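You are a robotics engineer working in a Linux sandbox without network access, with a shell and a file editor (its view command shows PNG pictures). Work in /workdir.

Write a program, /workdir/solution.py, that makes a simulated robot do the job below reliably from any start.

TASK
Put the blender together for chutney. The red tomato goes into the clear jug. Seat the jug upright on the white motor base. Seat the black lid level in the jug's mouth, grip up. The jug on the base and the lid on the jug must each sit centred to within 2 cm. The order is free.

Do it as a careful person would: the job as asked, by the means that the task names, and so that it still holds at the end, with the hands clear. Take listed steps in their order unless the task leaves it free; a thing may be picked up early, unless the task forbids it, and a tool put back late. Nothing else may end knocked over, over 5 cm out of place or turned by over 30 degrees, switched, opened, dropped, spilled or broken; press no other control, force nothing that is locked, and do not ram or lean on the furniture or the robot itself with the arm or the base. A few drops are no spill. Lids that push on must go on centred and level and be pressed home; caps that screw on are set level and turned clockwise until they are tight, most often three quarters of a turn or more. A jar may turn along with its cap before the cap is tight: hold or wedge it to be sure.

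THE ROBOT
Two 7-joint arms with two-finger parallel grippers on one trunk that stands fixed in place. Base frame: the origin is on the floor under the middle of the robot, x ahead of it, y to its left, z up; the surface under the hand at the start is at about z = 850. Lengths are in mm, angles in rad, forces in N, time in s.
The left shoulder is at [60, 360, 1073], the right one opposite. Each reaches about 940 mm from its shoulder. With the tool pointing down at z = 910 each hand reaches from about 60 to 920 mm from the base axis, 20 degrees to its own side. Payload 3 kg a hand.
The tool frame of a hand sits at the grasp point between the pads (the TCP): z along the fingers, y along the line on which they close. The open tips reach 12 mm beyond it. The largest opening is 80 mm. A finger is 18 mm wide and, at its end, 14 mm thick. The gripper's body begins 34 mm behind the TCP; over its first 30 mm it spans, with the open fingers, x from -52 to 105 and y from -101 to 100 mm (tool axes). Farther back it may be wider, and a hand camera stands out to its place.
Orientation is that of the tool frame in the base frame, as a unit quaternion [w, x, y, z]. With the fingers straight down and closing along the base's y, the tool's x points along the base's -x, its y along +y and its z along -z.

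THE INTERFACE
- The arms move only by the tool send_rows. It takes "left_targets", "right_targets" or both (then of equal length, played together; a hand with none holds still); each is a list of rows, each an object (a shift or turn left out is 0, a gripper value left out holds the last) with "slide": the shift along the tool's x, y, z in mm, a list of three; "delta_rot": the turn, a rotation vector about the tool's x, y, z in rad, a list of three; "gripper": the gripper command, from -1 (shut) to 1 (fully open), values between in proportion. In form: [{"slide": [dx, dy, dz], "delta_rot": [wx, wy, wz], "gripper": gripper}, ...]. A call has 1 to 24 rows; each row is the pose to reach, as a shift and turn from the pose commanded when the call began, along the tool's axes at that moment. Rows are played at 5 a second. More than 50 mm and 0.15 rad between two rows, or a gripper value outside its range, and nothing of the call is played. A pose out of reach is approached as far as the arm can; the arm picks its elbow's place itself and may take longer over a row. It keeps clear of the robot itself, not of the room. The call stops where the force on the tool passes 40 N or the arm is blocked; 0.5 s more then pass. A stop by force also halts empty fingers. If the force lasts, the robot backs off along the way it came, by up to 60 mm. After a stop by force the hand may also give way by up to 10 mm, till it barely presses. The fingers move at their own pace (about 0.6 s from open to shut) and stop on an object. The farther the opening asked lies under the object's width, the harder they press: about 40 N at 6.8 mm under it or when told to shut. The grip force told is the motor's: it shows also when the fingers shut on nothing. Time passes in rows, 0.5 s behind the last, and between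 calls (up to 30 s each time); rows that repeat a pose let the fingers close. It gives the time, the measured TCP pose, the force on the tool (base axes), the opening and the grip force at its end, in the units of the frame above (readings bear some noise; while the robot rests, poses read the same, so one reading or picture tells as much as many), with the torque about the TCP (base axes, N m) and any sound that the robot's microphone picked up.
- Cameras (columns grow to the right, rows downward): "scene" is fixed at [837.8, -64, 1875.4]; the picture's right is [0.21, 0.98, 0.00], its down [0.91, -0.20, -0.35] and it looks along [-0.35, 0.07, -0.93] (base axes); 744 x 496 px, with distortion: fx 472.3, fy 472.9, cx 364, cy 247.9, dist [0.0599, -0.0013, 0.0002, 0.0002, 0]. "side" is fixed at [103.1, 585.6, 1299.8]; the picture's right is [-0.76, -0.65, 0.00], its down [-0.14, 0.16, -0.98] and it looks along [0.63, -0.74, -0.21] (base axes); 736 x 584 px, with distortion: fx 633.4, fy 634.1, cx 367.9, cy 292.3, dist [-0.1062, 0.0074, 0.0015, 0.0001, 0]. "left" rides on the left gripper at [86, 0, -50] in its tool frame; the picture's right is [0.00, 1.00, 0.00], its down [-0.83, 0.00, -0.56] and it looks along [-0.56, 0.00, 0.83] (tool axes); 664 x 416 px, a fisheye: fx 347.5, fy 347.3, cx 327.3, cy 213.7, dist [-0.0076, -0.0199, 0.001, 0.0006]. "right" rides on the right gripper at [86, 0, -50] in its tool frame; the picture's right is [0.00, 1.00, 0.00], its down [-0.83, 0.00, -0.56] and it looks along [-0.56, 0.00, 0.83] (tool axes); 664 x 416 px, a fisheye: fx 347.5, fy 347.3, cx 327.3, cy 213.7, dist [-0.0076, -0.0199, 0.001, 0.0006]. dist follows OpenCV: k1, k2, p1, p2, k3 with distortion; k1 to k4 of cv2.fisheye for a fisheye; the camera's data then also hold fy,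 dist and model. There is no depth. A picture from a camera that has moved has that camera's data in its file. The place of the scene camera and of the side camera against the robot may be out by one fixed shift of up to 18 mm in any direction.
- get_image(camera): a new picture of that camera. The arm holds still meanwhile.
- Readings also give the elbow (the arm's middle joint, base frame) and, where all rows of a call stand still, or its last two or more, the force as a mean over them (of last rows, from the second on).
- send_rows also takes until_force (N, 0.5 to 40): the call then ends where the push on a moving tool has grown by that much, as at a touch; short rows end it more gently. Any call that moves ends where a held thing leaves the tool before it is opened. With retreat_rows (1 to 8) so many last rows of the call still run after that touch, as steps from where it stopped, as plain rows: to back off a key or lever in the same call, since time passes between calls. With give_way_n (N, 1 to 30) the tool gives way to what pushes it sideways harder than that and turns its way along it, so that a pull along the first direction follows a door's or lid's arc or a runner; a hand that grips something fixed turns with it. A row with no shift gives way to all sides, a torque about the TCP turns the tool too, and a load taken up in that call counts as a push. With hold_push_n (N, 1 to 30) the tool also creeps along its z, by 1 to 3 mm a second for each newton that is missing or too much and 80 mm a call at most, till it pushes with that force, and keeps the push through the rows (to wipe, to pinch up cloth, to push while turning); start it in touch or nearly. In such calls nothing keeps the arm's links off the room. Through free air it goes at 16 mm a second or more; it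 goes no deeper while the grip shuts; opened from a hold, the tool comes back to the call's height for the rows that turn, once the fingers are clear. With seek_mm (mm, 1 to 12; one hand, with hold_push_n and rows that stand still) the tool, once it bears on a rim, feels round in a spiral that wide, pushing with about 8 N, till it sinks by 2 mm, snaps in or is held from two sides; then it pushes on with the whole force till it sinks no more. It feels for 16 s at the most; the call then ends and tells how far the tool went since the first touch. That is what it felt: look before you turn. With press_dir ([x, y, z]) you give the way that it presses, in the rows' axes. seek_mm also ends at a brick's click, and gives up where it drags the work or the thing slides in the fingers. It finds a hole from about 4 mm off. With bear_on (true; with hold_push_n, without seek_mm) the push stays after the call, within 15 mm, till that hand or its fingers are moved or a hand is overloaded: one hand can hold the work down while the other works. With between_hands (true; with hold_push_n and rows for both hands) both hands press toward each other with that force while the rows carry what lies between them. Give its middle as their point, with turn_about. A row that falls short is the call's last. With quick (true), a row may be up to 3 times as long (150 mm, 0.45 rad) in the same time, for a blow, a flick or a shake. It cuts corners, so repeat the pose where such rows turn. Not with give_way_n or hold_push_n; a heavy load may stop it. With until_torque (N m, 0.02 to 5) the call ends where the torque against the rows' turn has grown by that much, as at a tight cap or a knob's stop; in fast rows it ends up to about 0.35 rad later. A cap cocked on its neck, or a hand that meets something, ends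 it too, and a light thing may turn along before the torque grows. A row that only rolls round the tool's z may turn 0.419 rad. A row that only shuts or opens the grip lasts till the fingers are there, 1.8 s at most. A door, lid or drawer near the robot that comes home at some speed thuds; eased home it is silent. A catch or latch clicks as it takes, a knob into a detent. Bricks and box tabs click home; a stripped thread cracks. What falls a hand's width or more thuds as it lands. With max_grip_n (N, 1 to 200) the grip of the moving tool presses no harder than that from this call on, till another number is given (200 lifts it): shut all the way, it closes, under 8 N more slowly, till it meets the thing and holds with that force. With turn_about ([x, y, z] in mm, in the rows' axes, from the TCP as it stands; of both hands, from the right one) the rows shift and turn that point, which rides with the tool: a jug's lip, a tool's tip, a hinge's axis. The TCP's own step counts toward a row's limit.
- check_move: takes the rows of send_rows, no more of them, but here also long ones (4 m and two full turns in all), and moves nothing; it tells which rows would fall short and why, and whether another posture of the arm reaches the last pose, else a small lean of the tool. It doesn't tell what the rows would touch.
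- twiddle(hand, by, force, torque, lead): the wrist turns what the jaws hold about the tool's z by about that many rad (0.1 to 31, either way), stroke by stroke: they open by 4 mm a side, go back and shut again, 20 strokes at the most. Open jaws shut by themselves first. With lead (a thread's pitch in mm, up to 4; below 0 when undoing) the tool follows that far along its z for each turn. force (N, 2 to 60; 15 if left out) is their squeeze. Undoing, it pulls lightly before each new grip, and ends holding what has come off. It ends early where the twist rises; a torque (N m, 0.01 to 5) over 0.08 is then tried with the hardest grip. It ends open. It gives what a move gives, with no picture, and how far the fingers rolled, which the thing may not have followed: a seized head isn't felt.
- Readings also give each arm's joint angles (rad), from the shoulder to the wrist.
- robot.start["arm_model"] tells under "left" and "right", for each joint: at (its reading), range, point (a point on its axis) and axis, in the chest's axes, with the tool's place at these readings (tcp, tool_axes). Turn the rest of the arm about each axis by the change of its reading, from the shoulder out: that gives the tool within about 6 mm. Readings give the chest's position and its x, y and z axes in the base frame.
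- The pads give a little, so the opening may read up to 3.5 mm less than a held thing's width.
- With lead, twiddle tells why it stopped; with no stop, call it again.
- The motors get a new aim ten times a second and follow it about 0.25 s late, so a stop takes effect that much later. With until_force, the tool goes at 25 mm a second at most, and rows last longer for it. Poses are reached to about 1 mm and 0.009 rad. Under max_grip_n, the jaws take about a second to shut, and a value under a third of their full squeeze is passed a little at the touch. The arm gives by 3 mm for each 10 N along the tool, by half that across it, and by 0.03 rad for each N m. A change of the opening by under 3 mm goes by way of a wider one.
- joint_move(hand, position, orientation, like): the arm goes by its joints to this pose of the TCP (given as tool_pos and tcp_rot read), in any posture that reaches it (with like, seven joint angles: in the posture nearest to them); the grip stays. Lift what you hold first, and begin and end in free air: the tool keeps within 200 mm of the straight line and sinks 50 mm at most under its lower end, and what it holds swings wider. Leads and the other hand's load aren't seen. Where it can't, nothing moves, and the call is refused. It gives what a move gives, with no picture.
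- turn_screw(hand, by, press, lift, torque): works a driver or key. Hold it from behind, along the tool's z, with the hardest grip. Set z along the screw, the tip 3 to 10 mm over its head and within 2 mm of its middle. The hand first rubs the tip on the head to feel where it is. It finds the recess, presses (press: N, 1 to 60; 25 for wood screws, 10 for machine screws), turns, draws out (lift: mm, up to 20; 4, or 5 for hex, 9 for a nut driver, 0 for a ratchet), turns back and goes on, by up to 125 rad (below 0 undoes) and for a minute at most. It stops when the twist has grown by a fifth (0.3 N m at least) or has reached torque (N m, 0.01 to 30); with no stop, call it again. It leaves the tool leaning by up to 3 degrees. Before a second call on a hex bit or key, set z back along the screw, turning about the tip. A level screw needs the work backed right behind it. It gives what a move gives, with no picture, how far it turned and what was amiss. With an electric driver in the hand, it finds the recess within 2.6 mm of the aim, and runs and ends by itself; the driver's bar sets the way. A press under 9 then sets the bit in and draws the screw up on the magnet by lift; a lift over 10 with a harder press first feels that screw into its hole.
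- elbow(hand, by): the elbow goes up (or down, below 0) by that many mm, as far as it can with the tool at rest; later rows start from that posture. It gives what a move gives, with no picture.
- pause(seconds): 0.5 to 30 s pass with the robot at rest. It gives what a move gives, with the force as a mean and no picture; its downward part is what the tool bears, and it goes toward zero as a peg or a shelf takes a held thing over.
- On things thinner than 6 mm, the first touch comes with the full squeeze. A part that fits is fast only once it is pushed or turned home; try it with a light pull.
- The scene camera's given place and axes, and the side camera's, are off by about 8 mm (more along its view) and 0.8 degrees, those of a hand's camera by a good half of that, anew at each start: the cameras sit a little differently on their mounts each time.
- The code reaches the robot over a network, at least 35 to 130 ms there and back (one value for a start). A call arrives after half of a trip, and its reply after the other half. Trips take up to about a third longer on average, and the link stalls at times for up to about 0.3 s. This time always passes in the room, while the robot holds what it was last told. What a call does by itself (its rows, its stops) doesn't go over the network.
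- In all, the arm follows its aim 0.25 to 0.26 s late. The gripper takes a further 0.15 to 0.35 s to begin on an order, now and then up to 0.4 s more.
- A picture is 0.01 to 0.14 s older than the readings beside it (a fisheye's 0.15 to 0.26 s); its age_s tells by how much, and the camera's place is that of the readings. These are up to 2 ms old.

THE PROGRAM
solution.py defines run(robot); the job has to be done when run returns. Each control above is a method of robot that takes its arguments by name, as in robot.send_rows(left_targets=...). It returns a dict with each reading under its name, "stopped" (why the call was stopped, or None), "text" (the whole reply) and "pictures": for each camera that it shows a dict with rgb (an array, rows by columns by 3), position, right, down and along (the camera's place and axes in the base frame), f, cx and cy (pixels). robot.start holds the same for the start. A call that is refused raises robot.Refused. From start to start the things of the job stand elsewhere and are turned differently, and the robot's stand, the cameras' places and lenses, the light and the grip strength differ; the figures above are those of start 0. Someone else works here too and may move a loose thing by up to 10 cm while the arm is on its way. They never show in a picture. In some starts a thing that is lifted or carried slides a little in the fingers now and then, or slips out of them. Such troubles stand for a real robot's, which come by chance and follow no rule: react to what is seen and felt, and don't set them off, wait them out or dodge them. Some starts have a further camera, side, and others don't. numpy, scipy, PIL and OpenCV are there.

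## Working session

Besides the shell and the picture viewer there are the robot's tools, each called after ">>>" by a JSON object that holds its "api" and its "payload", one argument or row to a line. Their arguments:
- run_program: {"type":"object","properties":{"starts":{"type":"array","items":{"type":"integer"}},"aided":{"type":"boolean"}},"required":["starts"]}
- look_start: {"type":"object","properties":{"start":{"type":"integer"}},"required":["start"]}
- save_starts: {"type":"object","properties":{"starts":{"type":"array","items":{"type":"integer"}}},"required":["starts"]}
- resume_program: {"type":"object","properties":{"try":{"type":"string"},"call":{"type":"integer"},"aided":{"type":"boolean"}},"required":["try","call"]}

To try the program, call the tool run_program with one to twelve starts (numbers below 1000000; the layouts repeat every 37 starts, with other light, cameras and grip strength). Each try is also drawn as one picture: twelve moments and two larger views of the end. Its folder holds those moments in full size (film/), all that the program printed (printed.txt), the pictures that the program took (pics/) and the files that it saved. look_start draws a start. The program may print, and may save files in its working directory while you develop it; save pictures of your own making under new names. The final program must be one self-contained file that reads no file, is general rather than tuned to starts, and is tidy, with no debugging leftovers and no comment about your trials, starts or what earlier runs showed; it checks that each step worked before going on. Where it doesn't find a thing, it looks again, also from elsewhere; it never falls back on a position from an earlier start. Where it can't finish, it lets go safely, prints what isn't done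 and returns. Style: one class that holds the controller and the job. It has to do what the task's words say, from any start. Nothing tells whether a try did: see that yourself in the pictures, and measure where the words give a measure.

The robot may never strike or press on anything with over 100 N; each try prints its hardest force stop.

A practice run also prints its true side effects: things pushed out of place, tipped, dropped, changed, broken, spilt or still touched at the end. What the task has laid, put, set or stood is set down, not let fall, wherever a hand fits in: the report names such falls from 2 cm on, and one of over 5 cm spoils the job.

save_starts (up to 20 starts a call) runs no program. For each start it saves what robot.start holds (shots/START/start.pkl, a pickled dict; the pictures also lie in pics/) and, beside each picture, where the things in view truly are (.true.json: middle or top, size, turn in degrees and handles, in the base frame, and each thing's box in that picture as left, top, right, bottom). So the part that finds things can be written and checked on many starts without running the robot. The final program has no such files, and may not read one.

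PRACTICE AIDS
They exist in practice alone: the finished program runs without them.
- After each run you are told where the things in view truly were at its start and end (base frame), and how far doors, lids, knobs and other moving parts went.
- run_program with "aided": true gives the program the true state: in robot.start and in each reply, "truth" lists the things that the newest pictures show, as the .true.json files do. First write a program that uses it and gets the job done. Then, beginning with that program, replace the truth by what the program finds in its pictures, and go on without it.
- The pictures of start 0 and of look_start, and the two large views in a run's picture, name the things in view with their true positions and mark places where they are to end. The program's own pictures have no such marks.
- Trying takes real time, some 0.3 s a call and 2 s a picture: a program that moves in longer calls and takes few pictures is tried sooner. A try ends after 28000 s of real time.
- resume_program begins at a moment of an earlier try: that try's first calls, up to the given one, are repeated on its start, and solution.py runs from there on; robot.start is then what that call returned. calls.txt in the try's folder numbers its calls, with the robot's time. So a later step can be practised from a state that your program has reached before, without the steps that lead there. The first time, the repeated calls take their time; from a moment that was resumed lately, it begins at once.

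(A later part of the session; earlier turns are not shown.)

```bash
cd /workdir/runs; awk '/FAKE carry jug/{on=1} on{print} /would not go/{exit}' 029_start36/log.txt | grep -v " pic " | cut -c1-150 | head -48
```

```text
FAKE carry jug [-24.7 -81.3   0. ]
    #72 send_ r t148 [ 602.3 -384.5 1219.1] [-71.4  34.8  -4.5] F[0.2, 0.3, -7.9] op3.4  
    #73 send_ r t152 [ 558.2 -490.6 1220.1] [-66.   34.8  -4.8] F[0.1, -0.4, -8.3] op3.4  
    #74 send_ r t156 [ 515.1 -593.3 1218.4] [-60.3  34.8  -4.7] F[-0.4, -0.7, -9.1] op3.4  
  track base right False m0.03 
  track base scene False m0.12 
  track base left False m0.00 
  find base 3 views (array([ 418., -724.,  850.]), False) 1.6s 
  watch m0.77 (stay 0.77) [ 459.3 -626.6 1030.4] tilt[-0.4 -0.4] ERR [ 0.3 -0.9  0.4] [-0.4  0.2]
    #79 send_ r t163 [ 444.9 -761.1 1218.5] [-51.4  34.6  -4.1] F[-0.6, -1.5, -8.6] op3.2  
  watch m0.74 (stay 0.74) [ 395.3 -801.1 1030.4] tilt[-0.4 -0.8] ERR [-0.9 -0.5  0.4] [-0.1  0.2]
    #81 send_ r t165 [ 446.3 -759.4 1209.3] [-51.4  35.1  -5.1] F[0.1, -0.1, -7.9] op3.4  
  watch m0.73 (stay 0.73) [ 394.9 -802.5 1022.5] tilt[0.  0.1] ERR [-1.1 -0.5  0.5] [0.  0.1]
    #83 send_F r t167 [ 446.3 -759.3 1195.6] [-51.4  35.2  -5.2] F[0.7, 0.2, -6.7] op3.1 stopped in row 9 (right hand): the force on the tool changed 
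    #84 pause r t169 [ 446.3 -759.4 1195.7] [-51.4  35.2  -5.2] F[0.0, -0.9, -7.2] op3.1  
    #85 send_ r t170 [ 446.6 -758.3 1195.6] [-51.5  35.4  -5.1] F[2.0, 0.4, 1.7] op3.0  
    #86 pause r t172 [ 446.5 -758.2 1195.6] [-51.5  35.5  -5.2] F[1.3, 0.0, 2.2] op3.0  
  watch m0.74 (stay 0.74) [ 394.7 -803.1 1009.3] tilt[0.2 0.7] ERR [-0.2 -1.   1.3] [-0.1  0.4]
    #88 pause r t173 [ 446.5 -758.2 1195.6] [-51.5  35.5  -5.2] F[1.2, 0.0, 2.6] op3.0  
    #89 send_ r t175 [ 446.6 -759.6 1208.2] [-51.5  35.1  -5.1] F[0.2, -0.8, -8.5] op3.3  
  watch m0.74 (stay 0.74) [ 395.4 -803.1 1021.2] tilt[0.1 0.1] ERR [-0.6 -1.2  1.2] [0.1 0.5]
    #91 send_F r t178 [ 446.6 -758.5 1195.9] [-51.4  35.2  -5.2] F[0.2, -0.2, -7.0] op3.1 stopped in row 9 (right hand): the force on the tool changed
    #92 pause r t180 [ 446.1 -759.  1195.9] [-51.5  35.1  -5.1] F[0.0, 0.4, -6.3] op3.1  
    #93 send_ r t181 [ 446.  -758.1 1195.8] [-51.3  35.3  -5. ] F[0.9, 0.7, 2.5] op3.1  
    #94 pause r t182 [ 445.9 -758.1 1195.8] [-51.3  35.3  -5. ] F[0.6, 0.1, 2.7] op3.1  
  watch m0.73 (stay 0.73) [ 394.9 -802.2 1008.9] tilt[0.  0.4] ERR [-0.  -0.1  0.9] [-0.3  0.1]
    #96 pause r t184 [ 445.9 -758.1 1195.8] [-51.5  35.4  -5.1] F[1.5, 0.4, 1.9] op3.1  
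    #97 send_ r t186 [ 446.5 -759.  1208. ] [-51.5  35.1  -5.1] F[0.3, 0.5, -9.0] op3.1  
  watch m0.74 (stay 0.74) [ 394.9 -802.3 1020.9] tilt[0.1 0.2] ERR [-1.1 -0.3  0.9] [0.1 0.2]
    #99 send_ r t188 [ 451.6 -759.2 1209. ] [-51.5  35.1  -5.1] F[0.6, 0.0, -8.9] op3.2  
  watch m0.73 (stay 0.73) [ 400.4 -802.2 1021.8] tilt[0.1 0.1] ERR [-0.6 -0.2  0.8] [0.1 0.1]
    #101 send_F r t191 [ 451.3 -759.2 1195.8] [-51.5  35.1  -5.1] F[0.4, -0.5, -7.0] op3.2 stopped in row 9 (right hand): the force on the tool change
    #102 pause r t192 [ 451.3 -759.1 1195.8] [-51.5  35.1  -5.1] F[0.1, -0.9, -6.2] op3.2  
    #103 send_ r t194 [ 451.6 -757.9 1195.8] [-51.5  35.4  -5.1] F[1.9, 0.9, 1.5] op3.3  
    #104 pause r t195 [ 451.5 -757.9 1195.8] [-51.5  35.4  -5.1] F[1.1, 0.5, 2.7] op3.3  
  watch m0.74 (stay 0.74) [ 400.3 -801.8 1009.1] tilt[0.  0.5] ERR [-0.7 -0.8  1.1] [0.  0.5]
    #106 pause r t197 [ 451.5 -757.9 1195.8] [-51.5  35.4  -5.1] F[0.8, 0.3, 1.9] op3.3  
    #107 send_ r t199 [ 451.  -759.5 1208.1] [-51.5  35.1  -5.1] F[0.0, -0.1, -8.4] op3.1  
  watch m0.73 (stay 0.73) [ 400.2 -801.7 1021. ] tilt[ 0.  -0.1] ERR [-0.8 -0.9  1. ] [0.  0.3]
    #109 send_ r t201 [ 440.3 -760.3 1209.4] [-51.4  35.   -4.9] F[-0.1, 0.6, -8.0] op3.1  
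  watch m0.73 (stay 0.73) [ 389.9 -802.4 1021.9] tilt[-0.2 -0.2] ERR [-0.1 -0.5  0.9] [-0.2  0.2]
    #111 send_F r t204 [ 440.2 -759.6 1196. ] [-51.4  35.2  -5. ] F[-0.3, 0.3, -6.6] op3.1 stopped in row 9 (right hand): the force on the tool change
    #112 pause r t205 [ 440.3 -759.5 1196. ] [-51.4  35.2  -5. ] F[0.1, 0.5, -6.7] op3.1  
    #113 send_ r t206 [ 440.  -759.2 1196. ] [-51.3  35.4  -4.9] F[2.3, -0.1, 3.3] op3.3  
    #114 pause r t208 [ 440.  -759.2 1196. ] [-51.3  35.4  -4.9] F[1.7, -0.4, 2.6] op3.3  
  watch m0.74 (stay 0.73) [ 389.7 -802.  1008.5] tilt[-0.1  0.1] ERR [-0.3 -0.   0.5] [-0.1  0.1]
    #116 pause r t210 [ 440.  -759.2 1196. ] [-51.3  35.4  -4.9] F[2.0, 0.2, 2.7] op3.3  
    #117 send_ r t212 [ 440.9 -759.8 1208. ] [-51.4  35.   -4.9] F[-0.6, 0.4, -8.2] op3.4  
```

```bash
cd /workdir; ls; ls dev; cat dev/build.sh; wc -l dev/p*.py
```

```text
__pycache__
dev
pics
runs
shots
solution.py
start0
viz
build.sh
cam.py
clean.py
data.py
diag.py
dims.py
e1.py
e2.py
e3.py
e4.py
ed.py
gh.py
jg.py
jw.py
kettle_probe.py
kin.py
lg.py
lgp.py
lib.py
looks.py
mont.py
mounts.pkl
offplan.py
old
ov.py
p1_head.py
p2_geo.py
p3_vis.py
p4_ctl.py
p5_see.py
p6_job.py
p7_log.py
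pr.sh
proto.py
pv.py
r1.py
r2.py
rp.py
sheet.py
shots.py
sm.py
sub.py
t1.py
t10.py
t11.py
t12.py
t2.py
t20.py
t21.py
t22.py
t23.py
t24.py
t25.py
t26.py
t27.py
t28.py
t3.py
t4.py
t5.py
t6.py
t7.py
t8.py
t9.py
tr.py
x1.py
x2.py
#!/bin/bash
cd /workdir/dev; cat p1_head.py p2_geo.py p3_vis.py p4_ctl.py p5_see.py p6_job.py > clean.py
if [ "$1" = log ]; then cat clean.py p7_log.py > ../solution.py; else cp clean.py ../solution.py; fi
if [ "$2" = noside ]; then sed -i 's/NOSIDE = False/NOSIDE = True/' ../solution.py; fi
if [ "$3" = jugfirst ]; then sed -i "s,JUGFIRST = False,JUGFIRST = True," ../solution.py; fi
python -m pyflakes clean.py 2>/dev/null; python -c "import ast;ast.parse(open('/workdir/solution.py').read())"; wc -l ../solution.py
   99 dev/p1_head.py
  142 dev/p2_geo.py
  204 dev/p3_vis.py
  302 dev/p4_ctl.py
  176 dev/p5_see.py
  254 dev/p6_job.py
   61 dev/p7_log.py
  118 dev/proto.py
   11 dev/pv.py
 1367 total
```

```bash
cd /workdir/dev; cat p1_head.py p2_geo.py
```

```text
"""Puts the blender together: tomato into the jug, jug onto the motor base, lid into the jug.

Things are found by fitting their round outlines to the pictures. The same fits tell how each
camera sits on its mount and how a thing hangs in the fingers. Routes are chosen on the arm model.

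Lengths are in mm and angles in rad, in the robot's base frame. A thing's place is the middle of
its underside, and its x axis points to its handle. A hand pose is a vector (x, y, z, yaw, lean,
roll): yaw is the side on which the hand camera stands, lean tips the fingers from straight down
toward that side, and roll tips the line on which they close.
"""
from contextlib import suppress

import cv2
import numpy as np
from scipy.spatial.transform import Rotation

X, Y, Z = UPRIGHT = np.eye(3)
DEG = np.pi / 180
COMPASS = np.stack([np.cos(np.arange(24) * 15 * DEG), np.sin(np.arange(24) * 15 * DEG)], 1)
HANDS = ("right", "left")
OTHER = dict(zip(HANDS, HANDS[::-1]))
CAMERAS = HANDS + ("scene", "side")
BYSTANDERS = ("kettle", "timer")
THINGS = ("base", "jug", "lid", "tomato") + BYSTANDERS
ROUNDS = 12
LOOKS = 9
WORST_COST = 25.0
CELL = 6.0
HOVER = 22.0
STANDOFF = 180.0
GENTLE = 12.0
LEANS = np.array([0, 15, 25, 35, 42, 49, 54, 58]) * DEG
HAND_EYE, HAND_SIGHT = np.array([86, 0, -50]), np.array([-0.559, 0, 0.829])

# Sizes; heights count from a thing's underside.
COUNTER = 850.0
TOMATO_GRIP = 31.0
JUG_FLOOR, JUG_HEIGHT = 22.0, 205.0
WALL_RADIUS, WALL_TAPER, WALL_FACETS = 67.5, 2.5 * DEG, 14
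BASE_HEIGHT = 150.0
LID_TOP, LID_PLUG = 25.0, 12.0

# The steps in their order. Each thing is carried at a pace (mm a row), goes on a support, at a
# height, within some play, and is set down with a press. The fingers go round it at about a lean
# (steepest at most) and an opening, squeeze, and then read within widths.
STEPS = {
    "tomato": dict(pace=25, support="jug", height=JUG_FLOOR, play=35, press=0,
                   lean=0, steepest=58 * DEG, opening=80, squeeze=15, widths=(45, 72)),
    "jug": dict(pace=GENTLE, support="base", height=BASE_HEIGHT, play=9, press=2,
                lean=38 * DEG, steepest=49 * DEG, opening=44, squeeze=200, widths=(1, 14)),
    "lid": dict(pace=25, support="jug", height=JUG_HEIGHT - LID_PLUG, play=9, press=12,
                lean=15 * DEG, steepest=58 * DEG, opening=80, squeeze=200, widths=(42, 58)),
}

# Upright cylinders that cover each thing: (offset toward its handle, radius, height).
COLUMNS = {
    "base": [(0, 104, 110), (0, 76, 132), (0, 58, 156)],
    "lid": [(0, 74, 26), (0, 28, 40)],
    "jug": [(0, 72, 206), (100, 20, 188)],
    "tomato": [(0, 34, 60)],
    "kettle": [(0, 92, 60), (0, 78, 222), (-15, 20, 246), (112, 26, 206), (-62, 22, 215)],
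    "timer": [(0, 34, 62)],
}

# Spheres (x, y, z, radius) that cover a carried thing, in its own frame.
LOADS = {
    "lid": np.array([(*60 * way, 13, 13) for way in COMPASS[::2]]),
    "jug": np.array([(*44 * way, 9, 9) for way in COMPASS[::3]]
                    + [(0, 0, 85, 64), (0, 0, 150, 70), (108, 0, 100, 13), (108, 0, 165, 13)]),
    "tomato": np.array([(0, 0, 28, 30)]),
}

# The radius within which a carried thing hides the room.
SHADOWS = {"lid": 76, "jug": 58, "tomato": 38}

# The parts by whose outlines a thing is known: (picture layer, contrast, kind, shape).
GLASS = ("tint", 0.025, "outside", [(69.8, 203.2), (60.3, 46)])
OUTLINES = {
    "base": [("dark", 0.5, "outside", [(55.1, 156), (55.1, 147.5)]),
             ("dark", 0.5, "inside", [(52.2, 155.7), (46.2, 148.1)]),
             ("dark", 0.5, "outside", [(14.6, 148.1)])],
    "lid": [("dark", 0.5, "outside", [(73.3, 19.5), (73.3, 11.6)])],
    "jug": [("dark", 0.25, "outside", [(51.3, 27.5), (51.3, 0)]), GLASS],
    "seated jug": [("dark", 0.25, "outside", [(51.3, 27.5), (55.1, 6), (55.1, -2.5)]), GLASS],
    "tomato": [("red", 0.25, "outside", [(20, 47), (29, 36), (31.5, 26), (29, 15), (20, 5)])],
    "kettle": [("dark", 0.3, "outside", [(57, 210)]),
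               ("dark", 0.3, "outside", [(57, 210), (88, 14), (88, 0)])],
    "timer": [("red", 0.25, "outside", [(21, 55), (26, 50), (26, 42)])],
}
HANDLES = {
    "jug": [("dark", 0.25, "tube", [(r, z, 8.6) for r, z in (
        (75.5, 74.7), (99.3, 85.1), (107.6, 98.8), (107.9, 130), (107.8, 161.5), (100.4, 174.3), (82, 177.3))])],
    "kettle": [("dark", 0.3, "tube", [(r, z, 10.5) for r, z in (
        (85, 51), (115, 58), (124, 85), (121, 130), (119, 170), (100, 192), (70, 193))])],
}

# The least share of a thing's outlines that must fit, and how far (as a share) its sizes may be out.
MATCHES = {"base": 0.6, "lid": 0.65, "jug": 0.42, "seated jug": 0.6, "tomato": 0.55, "kettle": 0.35, "timer": 0.55}
ROUGHNESS = {"base": 0.003, "lid": 0.003, "jug": 0.006, "tomato": 0.025, "kettle": 0.03, "timer": 0.03}


def require(condition, setback):
    if not condition:
        raise RuntimeError(setback)


# ---------------------------------------------------------------- poses and arm geometry

def wrap(angle):
    return (angle + np.pi) % (2 * np.pi) - np.pi


def unit(vectors):
    return vectors / np.linalg.norm(vectors, axis=-1, keepdims=True)


def heading(angle):
    """Level unit vectors at these angles."""
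    return np.stack([np.cos(angle), np.sin(angle), np.zeros_like(angle, float)], -1)


def bearing(vectors):
    """The angles at which these vectors point, seen from above."""
    return np.arctan2(vectors[..., 1], vectors[..., 0])


def turn(axis, angle):
    """Rotation matrices about one unit axis, for any array of angles."""
    k = np.cross(np.eye(3), axis)
    angle = np.asarray(angle, float)[..., None, None]
    return np.eye(3) + np.sin(angle) * k + (1 - np.cos(angle)) * (k @ k)


def make_pose(point, yaw, lean=0.0, roll=0.0):
    point = np.asarray(point, float)
    return np.stack(np.broadcast_arrays(*np.moveaxis(point, -1, 0), yaw, lean, roll), -1)


def shifted(pose, shift):
    shift = np.asarray(shift, float)
    return pose + np.concatenate([shift, np.zeros_like(shift)], -1)


def at_height(pose, z):
    return shifted(pose, (z - pose[..., 2:3]) * Z)


def tool_axes(pose):
    """The tool's axes, as the columns of a matrix."""
    return turn(Z, pose[..., 3]) @ turn(X, pose[..., 5]) @ turn(Y, -pose[..., 4]) * [1, -1, -1]


def pose_of(point, axes):
    roll = np.arcsin(np.clip(-axes[2, 1], -1, 1))
    yaw = np.arctan2(axes[0, 1], -axes[1, 1])
    fingers = (turn(Z, yaw) @ turn(X, roll)).T @ axes[:, 2]
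    return make_pose(point, yaw, np.arctan2(fingers[0], -fingers[2]), roll)


def righting(axes):
    """The least turn that sets a thing with these axes upright."""
    return Rotation.from_quat([*np.cross(axes[:, 2], Z), 1 + axes[2, 2]])


def finger_depth(lean, overhang):
    """How far the TCP can go under a rim before the gripper's body, overhanging so far, meets it."""
    return 34 * np.cos(lean) - overhang * np.sin(lean)


def shunning(yaws, tried):
    """A cost on yaws near those already tried."""
    return np.exp(-(wrap(yaws[:, None] - np.array(tried)) / (30 * DEG)) ** 2).sum(1)


def forward(arm, joints):
    """TCP, tool axes, joint points and joint axes for a batch of postures."""
    rot, shift = np.tile(np.eye(3), (len(joints), 1, 1)), np.zeros((len(joints), 3))
    points, axes = [], []
    for k, (point, axis) in enumerate(zip(arm["points"], arm["axes"])):
        points.append(rot @ point + shift)
        axes.append(rot @ axis)
        rot = rot @ turn(axis, joints[:, k] - arm["at"][k])
        shift = points[-1] - rot @ point
    return rot @ arm["tcp"] + shift, rot @ arm["tool"], np.stack(points, 1), np.stack(axes, 1)


def follow(arm, joints, point, axes, steps):
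    """Moves postures to tool poses by the least joint motion, as the arm's own control does."""
    for _ in range(steps):
        tcp, tool, points, joint_axes = forward(arm, joints)
        jacobian = np.concatenate([np.cross(joint_axes, tcp[:, None] - points) / 1000, joint_axes], 2)
        twist = Rotation.from_matrix(axes @ tool.transpose(0, 2, 1)).as_rotvec()
        error = np.concatenate([(point - tcp) / 1000, twist], 1)
        normal = jacobian.transpose(0, 2, 1) @ jacobian + 1e-4 * np.eye(6)
        step = (jacobian @ np.linalg.solve(normal, error[..., None]))[..., 0]
        step /= np.maximum(1, np.abs(step).max(1, keepdims=True) / 0.5)
        joints = np.clip(joints + step, arm["low"], arm["high"])
    return joints


# Spheres (x, y, z, radius) in the tool frame: open fingers, body, cameras, wrist.
FINGER_SPHERES = 4
HAND_SPHERES = np.array(
    [[0, side * y, z, r] for side in (-1, 1) for y, z, r in ((46, 0, 11), (54, -22, 12))]
    + [[0, y, z, r] for y in (-80, -40, 0, 40, 80) for z, r in ((-54, 20), (-78, 28))]
    + [[94, 0, -62, 25], [58, 0, -88, 13], [-46, 0, -70, 22], [0, 0, -130, 48], [0, 0, -200, 52],
       [0, 0, -245, 50], [-40, 40, -132, 34], [40, -40, -132, 34]], float)
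WAITING_SPHERES = ((0, 55, -55, 68), (0, -55, -55, 68), (70, 0, -70, 60), (0, 0, -150, 85), (0, 0, -260, 85))
FINGER_MASK = ((7, 4, 14), (9, -8, 14), (14, -20, 14), (24, -30, 16), (34, -40, 18))
ARM_RADII = np.array([65, 65, 64, 64, 62, 60, 48, 48, 58, 58.0])


def body_spheres(arm, joints, load=None):
    """Centres and radii of spheres that cover hand and arm, then those of the load."""
    tcp, tool, points, axes = forward(arm, joints)
    elbow, wrist = points[:, 3], points[:, 4]
    forearm = axes[:, 4] * np.sign(np.sum(axes[:, 4] * (wrist - elbow), 1, keepdims=True))
    links = [points[:, 2], (points[:, 1] + points[:, 2]) / 2, elbow + 35 * axes[:, 3],
             elbow - 35 * axes[:, 3], wrist - 330 * forearm, wrist - 230 * forearm]
    links += [wrist - back * forearm + side * axes[:, 5]
              for back, side in ((110, 45), (110, -45), (0, 50), (0, -50))]
    to_base = tool.transpose(0, 2, 1)
    centres = [tcp[:, None] + HAND_SPHERES[:, :3] @ to_base, np.stack(links, 1)]
    radii = [HAND_SPHERES[:, 3], ARM_RADII]
    if load is not None:
        centres.append(tcp[:, None] + load[..., :3] @ to_base)
        radii.append(load[0, :, 3])
    return np.concatenate(centres, 1), np.concatenate(radii)


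def clearance(centres, radii, columns):
    """Least gap between spheres and upright cylinders (x, y, radius, top), for each cylinder."""
    beside = np.hypot(centres[..., 0, None] - columns[:, 0], centres[..., 1, None] - columns[:, 1])
    beside, above = beside - columns[:, 2], centres[..., 2, None] - columns[:, 3]
    gap = np.hypot(np.maximum(beside, 0), np.maximum(above, 0)) + np.minimum(np.maximum(beside, above), 0)
    return (gap - radii[:, None]).min(1)


def grid(*values):
    """All combinations of the values, as flat arrays."""
    return [g.ravel() for g in np.meshgrid(*[np.asarray(v, float) for v in values], indexing="ij")]
```

```bash
cd /workdir/dev; cat p6_job.py
```

```text
    # ------------------------------------------------------------ handling

    def seat(self, name):
        """Where a thing's underside is to rest."""
        support = self.things[STEPS[name]["support"]]
        return support["at"] + STEPS[name]["height"] * support["axes"][:, 2]

    def seated(self, name):
        """Whether a thing was last seen centred and level on its seat."""
        miss = (self.things[name]["at"] - self.seat(name)) * [1, 1, 0.7]
        return np.linalg.norm(miss) < STEPS[name]["play"] and righting(self.things[name]["axes"]).magnitude() < 3 * DEG

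    def load(self):
        """The held thing's place and axes, by how it last hung in the fingers."""
        point, tool = self.frame(self.held["hand"])
        return point + tool @ self.held["at"], tool @ self.held["axes"]

    def hang(self, foot, axes):
        point, tool = self.frame(self.held["hand"])
        self.held.update(at=(foot - point) @ tool, axes=tool.T @ axes)

    def watch(self):
        """Looks how the held jug or lid now hangs in the fingers; gives its place and axes."""
        name, hand = self.held["name"], self.held["hand"]
        if name != "tomato":
            view, parts = self.look(hand, past_load=False), OUTLINES[name] + HANDLES.get(name, [])
            self.true_up(view)
            spin = 0.08 if name in HANDLES else 1e-3
            hunted = hunt(view, parts, *self.load(), self.frame(hand)[0], (3, 3, 4, 0.08, 0.08, spin))
            stayed, slid = (fit(view, parts, *pose, (4, 4, 4, 0.03, 0.03, spin)) for pose in (self.load(), hunted))
            found = slid if slid["match"] > stayed["match"] + 0.06 else stayed
            if found["match"] > MATCHES[name] + 0.05:
                self.hang(found["at"], found["axes"])
        return self.load()

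    def grip_height(self):
        """How high on the held thing the fingers are."""
        return -self.held["at"] @ self.held["axes"][:, 2]

    def check_grip(self):
        """Looks whether the held thing has slid down in the fingers; each new try may slide a little more."""
        name = self.held["name"]
        self.watch()
        slide = self.grip_height() - self.held["grip"]
        require(slide < 1.5 + len(self.tried[name]), f"the {name} slid in the fingers")

    def hover(self, place):
        """Brings the held thing upright, with its underside at this place."""
        hand = self.held["hand"]
        for _ in range(4):
            (foot, axes), (point, tool) = self.watch(), self.frame(hand)
            fix = righting(axes if self.held["name"] != "tomato" else UPRIGHT)
            if np.linalg.norm(foot - place) < 1.5 and fix.magnitude() < 1 * DEG:
                break
            self.move(hand, pose_of(place + fix.apply(point - foot), fix.as_matrix() @ tool), GENTLE)

    def pick(self, name, plan):
        """Follows a plan down to a thing, keeping an eye on it, then grips it and lifts it a little."""
        hand, step, planned = plan["hand"], STEPS[name], dict(self.things[name])
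        _, above, meant = plan["route"][:3]

        def aim():
            require(self.sight(name, hand), f"the {name} is no longer where it was")
            thing = self.things[name]
            require(np.linalg.norm(thing["at"] - planned["at"]) < 25, f"the {name} has moved")
            spin = bearing(thing["axes"][:, 0]) - bearing(planned["axes"][:, 0])
            return make_pose(thing["at"] + turn(Z, spin) @ (meant[:3] - planned["at"]), meant[3] + spin, *meant[4:])

        self.begin(plan)
        if step["opening"] < 80:
            self.grip(hand, step["opening"])
        grasp = aim()
        self.move(hand, at_height(grasp, above[2]))
        self.move(hand, shifted(grasp, (65 if name == "tomato" else 42) * Z))
        grasp = aim()
        self.move(hand, at_height(grasp, self.pose(hand)[2]))
        if self.feel(hand, grasp):
            require(self.pose(hand)[2] < grasp[2] + 10, f"the fingers landed on the {name}")
            self.lift(hand, 1)
        require(np.linalg.norm((aim() - grasp)[:3]) < 7, f"the {name} has moved")
        self.grip(hand, 0, step["squeeze"])
        self.tried[name].append(grasp[3])
        if not step["widths"][0] < self.opening(hand) < step["widths"][1]:
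            self.grip(hand, step["opening"])
            raise RuntimeError(f"the fingers missed the {name}")
        self.held = dict(name=name, hand=hand, origin=self.things[name]["at"], way_back=[])
        self.hang(self.things[name]["at"], self.things[name]["axes"])
        self.held["grip"] = self.grip_height()
        self.lift(hand, 30, 8)
        self.check_grip()
        self.hover(self.held["origin"] + 30 * Z)
        self.held["way_back"].append(self.pose(hand))

    def follow_support(self, name):
        """Looks for the held thing's support with one camera after another; tells how far it has moved."""
        support, before, views = STEPS[name]["support"], self.seat(name), []
        if not raised(self.things[support]["at"]):
            for camera in sorted(self.cameras, key=lambda camera: camera != self.held["hand"]):
                views.append(self.look(camera))
                if self.track(support, views[-1]):
                    break
            else:
                self.find(support, views)
        return self.seat(name) - before

    def advance(self, pose):
        """Carries the held thing on to a pose, and notes the way back."""
        self.move(self.held["hand"], pose, STEPS[self.held["name"]]["pace"])
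        self.held["way_back"].append(pose)

    def carry(self, name, hand):
        """Carries the held thing over its seat, stopping short of it to check the seat and the grip."""
        for _ in range(3):
            plan = self.plan_step(hand, name, *self.load(), self.pose(hand)[None], np.zeros(1))
            require(plan, f"no free way for the {name}")
            _, lifted, over, _ = plan["route"]
            self.advance(lifted)
            self.advance(over + (lifted - over) * STANDOFF / max(STANDOFF, np.linalg.norm((lifted - over)[:3])))
            shift = self.follow_support(name)
            self.check_grip()
            if np.linalg.norm(shift) < 20:
                break
        self.advance(shifted(over, shift))

    def put_in(self, hand):
        """Lowers the tomato into the jug until the gripper's body rests on the rim."""
        require(self.sight("jug", hand), "the jug is no longer where it was")
        jug, pose = self.things["jug"]["at"], self.pose(hand)
        mouth = make_pose(jug + JUG_HEIGHT * Z, *pose[3:])
        self.move(hand, at_height(mouth, pose[2]), GENTLE)
        self.move(hand, shifted(mouth, 38 * Z), GENTLE)
        touched = self.feel(hand, shifted(mouth, -44 * Z), 4)
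        inside = mouth[2] - self.pose(hand)[2] > finger_depth(pose[4], 60) - 10
        require(touched and inside, "the tomato did not go into the jug's mouth")
        self.lift(hand, 2)
        require(self.sight("jug", hand) and np.linalg.norm(self.things["jug"]["at"] - jug) < 20, "the jug has moved")

    def lower(self, place, press):
        """Sets the held thing down at a place; tells how far above it the thing has come to rest."""
        hand = self.held["hand"]
        self.hover(place + HOVER * Z)
        require(self.feel(hand, shifted(self.pose(hand), -(HOVER + 10) * Z), 2), "nothing is there to set it on")
        self.bear(hand, press)
        return self.watch()[0][2] - place[2]

    def set_home(self, name, hand):
        """Seats the held jug or lid, trying all round the aim while it rides on the edge."""
        for offset in [*np.zeros((2, 3)), *6 * heading(np.array([0, 3, 1, 4, 2, 5]) * 60 * DEG)]:
            home = self.lower(self.seat(name) + offset, STEPS[name]["press"]) < 4.5
            self.bear(hand, 1)
            if home:
                return
            self.lift(hand, HOVER - 6)
        raise RuntimeError(f"the {name} would not go home")

    def release(self):
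        """Opens the fingers and notes where the held thing should now be."""
        name, hand = self.held["name"], self.held["hand"]
        if self.holding():
            self.expect(name, *self.load())
        self.held = None
        self.grip(hand, min(STEPS[name]["opening"], self.opening(hand) + (12 if name == "tomato" else 36)))

    def withdraw(self, hand):
        """Lifts an empty hand over everything, drawing it toward its shoulder where the arm is stretched."""
        pose, ceiling = self.pose(hand), self.ceiling()
        if pose[2] < ceiling + 60:
            with suppress(RuntimeError):
                self.move(hand, at_height(pose, max(pose[2], ceiling + 32)), 20)
            drawn = np.outer([0, 0.05, 0.1, 0.15, 0.2], self.shoulder(hand) - pose[:3])
            clear = at_height(shifted(pose, drawn), ceiling + 80)
            self.move(hand, clear[np.argmin(np.maximum(self.stretch(hand, clear), 0.95))])
        if self.opening(hand) < 78:
            self.grip(hand, 80)

    def put_back(self):
        """Returns the held thing along the way it came and sets it down."""
        hand, way = self.held["hand"], self.held["way_back"]
        with suppress(RuntimeError):
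            if way:
                for pose in [at_height(self.pose(hand), way[-1][2]), *way[:0:-1], shifted(way[0], 15 * Z)]:
                    if self.distance(hand, pose) > 3:
                        self.move(hand, pose, STEPS[self.held["name"]]["pace"])
                self.hover(self.held["origin"] + HOVER * Z)
        with suppress(RuntimeError):
            if self.feel(hand, shifted(self.pose(hand), (COUNTER - 10 - self.load()[0][2]) * Z)):
                self.bear(hand, 1)

    # ------------------------------------------------------------ the job

    def next_step(self):
        """The first open step that has a way, and its plan. The lid goes on last."""
        ready = [name for name in self.undone() if name != "lid"] or ["lid"]
        for name in ready:
            if name == "jug" and not raised(self.things["jug"]["at"]):
                self.doubted.add("base")
                require(self.survey(), "the jug has nowhere to go")
            if plan := self.choose(name):
                return name, plan
        self.doubted.update(ready)
        raise RuntimeError(f"no hand can bring the {' or the '.join(ready)} to its place")

    def assemble(self, name, plan):
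        """Does one step, and leaves what it has touched in doubt until that has been looked at."""
        hand = plan["hand"]
        self.views = []
        self.doubted |= {name} | ({"tomato"} if name == "jug" else set())
        self.pick(name, plan)
        self.carry(name, hand)
        try:
            if name == "tomato":
                self.put_in(hand)
            else:
                self.set_home(name, hand)
        except RuntimeError:
            self.doubted.add(STEPS[name]["support"])
            raise
        self.release()
        self.withdraw(hand)

    def recover(self):
        """Gets both hands empty and clear after a setback."""
        if self.held:
            if self.holding():
                self.put_back()
            self.release()
        for hand in HANDS:
            with suppress(RuntimeError):
                self.withdraw(hand)

    def undone(self):
        return [name for name in STEPS if name in self.doubted or not self.seated(name)]

    def run(self):
        for _ in range(ROUNDS):
            try:
                if not self.survey() or not self.undone():
                    break
                self.assemble(*self.next_step())
            except RuntimeError as setback:
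                print(f"Setback: {setback}.")
                self.recover()
        for hand in HANDS:
            with suppress(RuntimeError):
                self.park(hand)
        for name in self.undone():
            print(f"Not done: the {name} is not seen in its place with the {STEPS[name]['support']}.")
        if not self.undone():
            print("The blender is put together.")


def run(robot):
    BlenderJob(robot).run()
```

```bash
cd /workdir/dev; cat p3_vis.py
```

```text
# ---------------------------------------------------------------- pictures

def project(view, points):
    """Pixel columns and rows of points in the base frame."""
    x, y, z = np.moveaxis((points - view["eye"]).astype(np.float32) @ view["axes"].astype(np.float32), -1, 0)
    k = view["dist"]
    if view["fisheye"]:
        radius = np.hypot(x, y) + 1e-6
        angle = np.minimum(np.arctan2(radius, z), 1.5)
        s = angle * angle
        gain = angle * (1 + s * (k[0] + s * (k[1] + s * (k[2] + s * k[3])))) / radius
        u, v = x * gain, y * gain
    else:
        depth = np.maximum(z, 0.6 * np.hypot(x, y) + 1e-3)
        x, y = x / depth, y / depth
        s = x * x + y * y
        gain = 1 + s * (k[0] + s * (k[1] + s * k[4]))
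        u = x * gain + 2 * k[2] * x * y + k[3] * (s + 2 * x * x)
        v = y * gain + 2 * k[3] * x * y + k[2] * (s + 2 * y * y)
    return view["cx"] + view["f"] * u, view["cy"] + view["fy"] * v


def make_view(camera, picture, spheres):
    """A picture as layers of darkness, redness and tint, blank where the spheres hide the room."""
    axes = np.stack([picture["right"], picture["down"], picture["along"]], 1)
    view = {key: float(picture[key]) for key in ("f", "fy", "cx", "cy")}
    view.update(camera=camera, dist=[float(k) for k in picture["dist"]], fisheye=picture["model"] == "fisheye",
                eye=np.array(picture["position"], float), axes=Rotation.from_matrix(axes).as_matrix())
    view["given"] = view["eye"], view["axes"]
    red, green, blue = cv2.split(cv2.GaussianBlur(picture["rgb"].astype(np.float32) + 8, (0, 0), 0.7))
    hidden = np.zeros(red.shape, np.uint8)
    if view["fisheye"]:
        rows, columns = np.indices(red.shape)
        hidden[np.hypot(columns - view["cx"], rows - view["cy"]) > view["f"]] = 1
    for centre, radius in zip(spheres[:, :3], spheres[:, 3]):
        sight = centre - view["eye"]
        if sight @ axes[:, 2] > radius:
            across = np.linalg.svd(sight[None])[2][1:]
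            rim = np.stack(project(view, centre + radius * COMPASS @ across), 1)
            cv2.fillConvexPoly(hidden, np.round(rim).astype(np.int32), 1)
    other = np.maximum(green, blue)
    layers = dict(dark=-np.log(np.maximum(red, other)), red=1 - other / red,
                  tint=cv2.GaussianBlur(np.log((green + blue) / (2 * red)), (0, 0), 1.2))
    view["layers"] = {name: np.where(hidden, np.float32("nan"), layer) for name, layer in layers.items()}
    return view


def sample(view, layer, points):
    """A layer's values at points (n, m, 3); not a number where they are out of sight."""
    u, v = project(view, points)
    return cv2.remap(view["layers"][layer], u, v, cv2.INTER_LINEAR, borderValue=float("nan"))


def outline(kind, shape, eye, count):
    """Points of a part's outline as seen from eye, with the ways across and along it there.

    The part is the outside or the inside of a round body with a profile of (radius, height), or
    a tube along a path of (radius, height, half width). All is in the thing's own frame.
    """
    shape = np.array(shape, float)
    if kind == "tube":
        leg, share = np.divmod((np.arange(count) // 2 + 0.5) * (len(shape) - 1) / (count // 2), 1)
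        start, step = shape[leg.astype(int)], np.diff(shape, axis=0)[leg.astype(int)]
        middles, tangents = (start + share[:, None] * step)[:, :2] @ [X, Z], step[:, :2] @ [X, Z]
        ways = unit(np.cross(tangents, middles - eye[..., None, :])) * np.resize([1, -1], count)[:, None]
        return middles + (start + share[:, None] * step)[:, 2:] * ways, ways, tangents
    side = 1 if kind == "outside" else -1
    ways = heading((np.arange(count) + 0.5) * 2 * np.pi / count)
    radius, height = shape.T
    reach = (radius - (eye @ ways.T)[..., None]) / np.maximum(eye[..., 2, None, None] - height, 1)
    pick = np.argmax(side * reach, -1)
    return radius[pick][..., None] * ways + height[pick][..., None] * Z, side * ways, np.cross(Z, ways)


def likeness(view, parts, feet, axes, gap, count=24):
    """How well the parts' outlines show (-1 to 1) for each of these places and turns of a thing."""
    eyes, to_base = ((view["eye"] - feet)[:, None] @ axes)[:, 0], np.swapaxes(axes, -1, -2)
    drops = []
    for layer, contrast, kind, shape in parts:
        points, ways, _ = outline(kind, shape, eyes, count)
        points, step = feet[:, None] + points @ to_base, gap * ways @ to_base
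        drops.append((sample(view, layer, points - step) - sample(view, layer, points + step)) / contrast)
    drops = np.clip(np.concatenate(drops, 1), -1, 1)
    return np.nansum(drops, 1) / np.maximum(np.isfinite(drops).sum(1), 0.6 * drops.shape[1])


def hunt(view, parts, foot, axes, pivot, spread):
    """Tries shifts, and turns about the pivot, of about this spread; gives the pose that shows best."""
    random = np.random.default_rng(0)
    size = 150 * int(np.sum(np.array(spread) > [4, 4, 4, 0.01, 0.01, 0.01]) + 1)
    moves = random.normal(size=(4 * size, 6))
    moves[0] = 0
    for scatter, gap in zip(np.geomspace(0.5, 0.04, 12), np.geomspace(5, 1.5, 12)):
        turns = Rotation.from_rotvec((moves * spread)[:, 3:]).as_matrix()
        feet = pivot + turns @ (foot - pivot) + (moves * spread)[:, :3]
        order = np.argsort(0.004 * np.square(moves).sum(1) - likeness(view, parts, feet, turns @ axes, gap))
        best = moves[order[:size // 20]]
        moves = np.vstack([best, np.repeat(best, 19, 0) + scatter * random.normal(size=(19 * len(best), 6))])
    return feet[order[0]], turns[order[0]] @ axes


def edges(view, parts, foot, axes, pixels, count=64):
    """Finds the edges within some pixels of a thing's outlines.

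    Gives the outline points, the normals of the planes of sight through their edges, the edges'
    strengths (not a number where out of sight) and the pixels that a mm makes at each.
    """
    found, rows = [], np.arange(count)
    steps = np.arange(-pixels - 2, pixels + 2.1, 0.5)
    for layer, contrast, kind, shape in parts:
        points, ways, tangents = (v @ axes.T for v in outline(kind, shape, (view["eye"] - foot) @ axes, count))
        sight = points + foot - view["eye"]
        across = unit(np.cross(tangents, sight))
        across *= np.sign(np.sum(across * ways, 1))[:, None]
        scale = view["f"] / np.linalg.norm(sight, axis=1)
        step = across / scale[:, None]
        values = sample(view, layer, (points + foot)[:, None] + steps[:, None] * step[:, None])
        hidden = np.isnan(values).any(1)
        values = np.nan_to_num(values)
        levels = -np.exp(-values) if layer == "dark" else values
        slope = np.roll(levels, 1, 1) - np.roll(levels, -1, 1)
        peak = np.argmax((slope * np.exp(-0.5 * (steps / pixels) ** 2))[:, 4:-4], 1) + 4
        before, at, after = (slope[rows, peak + k] for k in (-1, 0, 1))
        offset = steps[peak] + np.clip((after - before) / np.maximum(8 * at - 4 * (before + after), 1e-6), -0.5, 0.5)
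        strength = np.clip((values[rows, peak - 4] - values[rows, peak + 4]) / contrast, 0, 1)
        normals = unit(np.cross(tangents, sight + offset[:, None] * step))
        found.append((points + foot, normals, np.where(hidden, np.nan, strength), scale))
    return [np.concatenate(column) for column in zip(*found)]


def fit(view, parts, foot, axes, slack):
    """Fits a thing's pose to the edges near its outlines; slack is how far the pose may be out."""
    prior, moved = np.diag(1 / np.square(slack)), np.zeros(6)
    for pixels in (6, 4, 3, 2.5):
        points, normals, strength, scale = edges(view, parts, foot, axes, pixels)
        miss = np.sum(normals * (view["eye"] - points), 1) * scale
        jacobian = np.concatenate([normals, np.cross(points - foot, normals)], 1) * scale[:, None]
        step = np.zeros(6)
        for width in np.geomspace(pixels, 1, 6):
            weight = 0.2 * np.nan_to_num(strength) / (1 + ((miss - jacobian @ step) / width) ** 2) ** 2
            certainty = jacobian.T * weight @ jacobian + prior
            step = np.linalg.solve(certainty, jacobian.T @ (weight * miss) - prior @ moved)
        moved += step
        foot, axes = foot + step[:3], Rotation.from_rotvec(step[3:]).as_matrix() @ axes
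    share = np.isfinite(strength).mean()
    close = np.abs(miss - jacobian @ step) < 1 + 0.6 * scale
    return dict(at=foot, axes=axes, doubt=np.linalg.inv(certainty)[:3, :3],
                match=np.mean(np.nan_to_num(strength) * close) / max(share, 0.5))


def raised(foot):
    """Whether a thing at this place stands on something other than the counter."""
    return foot[2] > COUNTER + 10


def guise(name, foot):
    """On the base, the jug's foot and the collar round it show as one."""
    return "seated jug" if name == "jug" and raised(foot) else name


# ---------------------------------------------------------------- the belief
# A belief is a Kalman filter's state and covariance: each camera's error of mounting (a shift and
# a turn in its own axes), then each thing's place.

SLOTS = {name: slice(6 * k, 6 * k + 6) for k, name in enumerate(CAMERAS)}
SLOTS.update({name: slice(6 * len(CAMERAS) + 3 * k, 6 * len(CAMERAS) + 3 * k + 3) for k, name in enumerate(THINGS)})


def first_belief():
    on_hand, fixed = [4, 4, 4] + [0.35 * DEG] * 3, [10, 10, 14] + [0.6 * DEG] * 3
    spread = np.concatenate([on_hand if camera in HANDS else fixed for camera in CAMERAS] + [np.ones(3 * len(THINGS))])
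    return np.zeros(len(spread)), np.diag(spread ** 2)


def renewed(belief, name, foot):
    """The belief with a thing put about here; on the counter its height is known well."""
    (state, doubt), slot = (part.copy() for part in belief), SLOTS[name]
    state[slot] = [*foot[:2], foot[2] if raised(foot) else COUNTER]
    doubt[slot, :] = doubt[:, slot] = 0
    doubt[slot, slot] = np.diag(np.square([60, 60, 8 if raised(foot) else 0.4]))
    return state, doubt


def mount_effect(view, point):
    """How a point seems to shift with each error of the camera's mount."""
    return np.hstack([view["axes"], np.cross(view["axes"].T, point - view["eye"]).T])


def fused(belief, name, view, found):
    """The belief bettered by a fit, or None if the two don't agree."""
    (state, doubt), mount, place = belief, SLOTS[view["camera"]], SLOTS[name]
    effect = np.zeros((3, len(state)))
    effect[:, place], effect[:, mount] = np.eye(3), mount_effect(view, found["at"])
    miss = found["at"] - state[place] - effect[:, mount] @ (state[mount] - view["mount"])
    sight = found["at"] - view["eye"]
    rough = max(ROUGHNESS[name], 0.015 * raised(state[place]))
    noise = found["doubt"] + rough ** 2 * (np.outer(sight, sight) + 130 ** 2 * np.eye(3))
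    trust = np.linalg.inv(effect @ doubt @ effect.T + noise)
    if miss @ trust @ miss > 18:
        return None
    gain = doubt @ effect.T @ trust
    return state + gain @ miss, doubt - gain @ effect @ doubt
```

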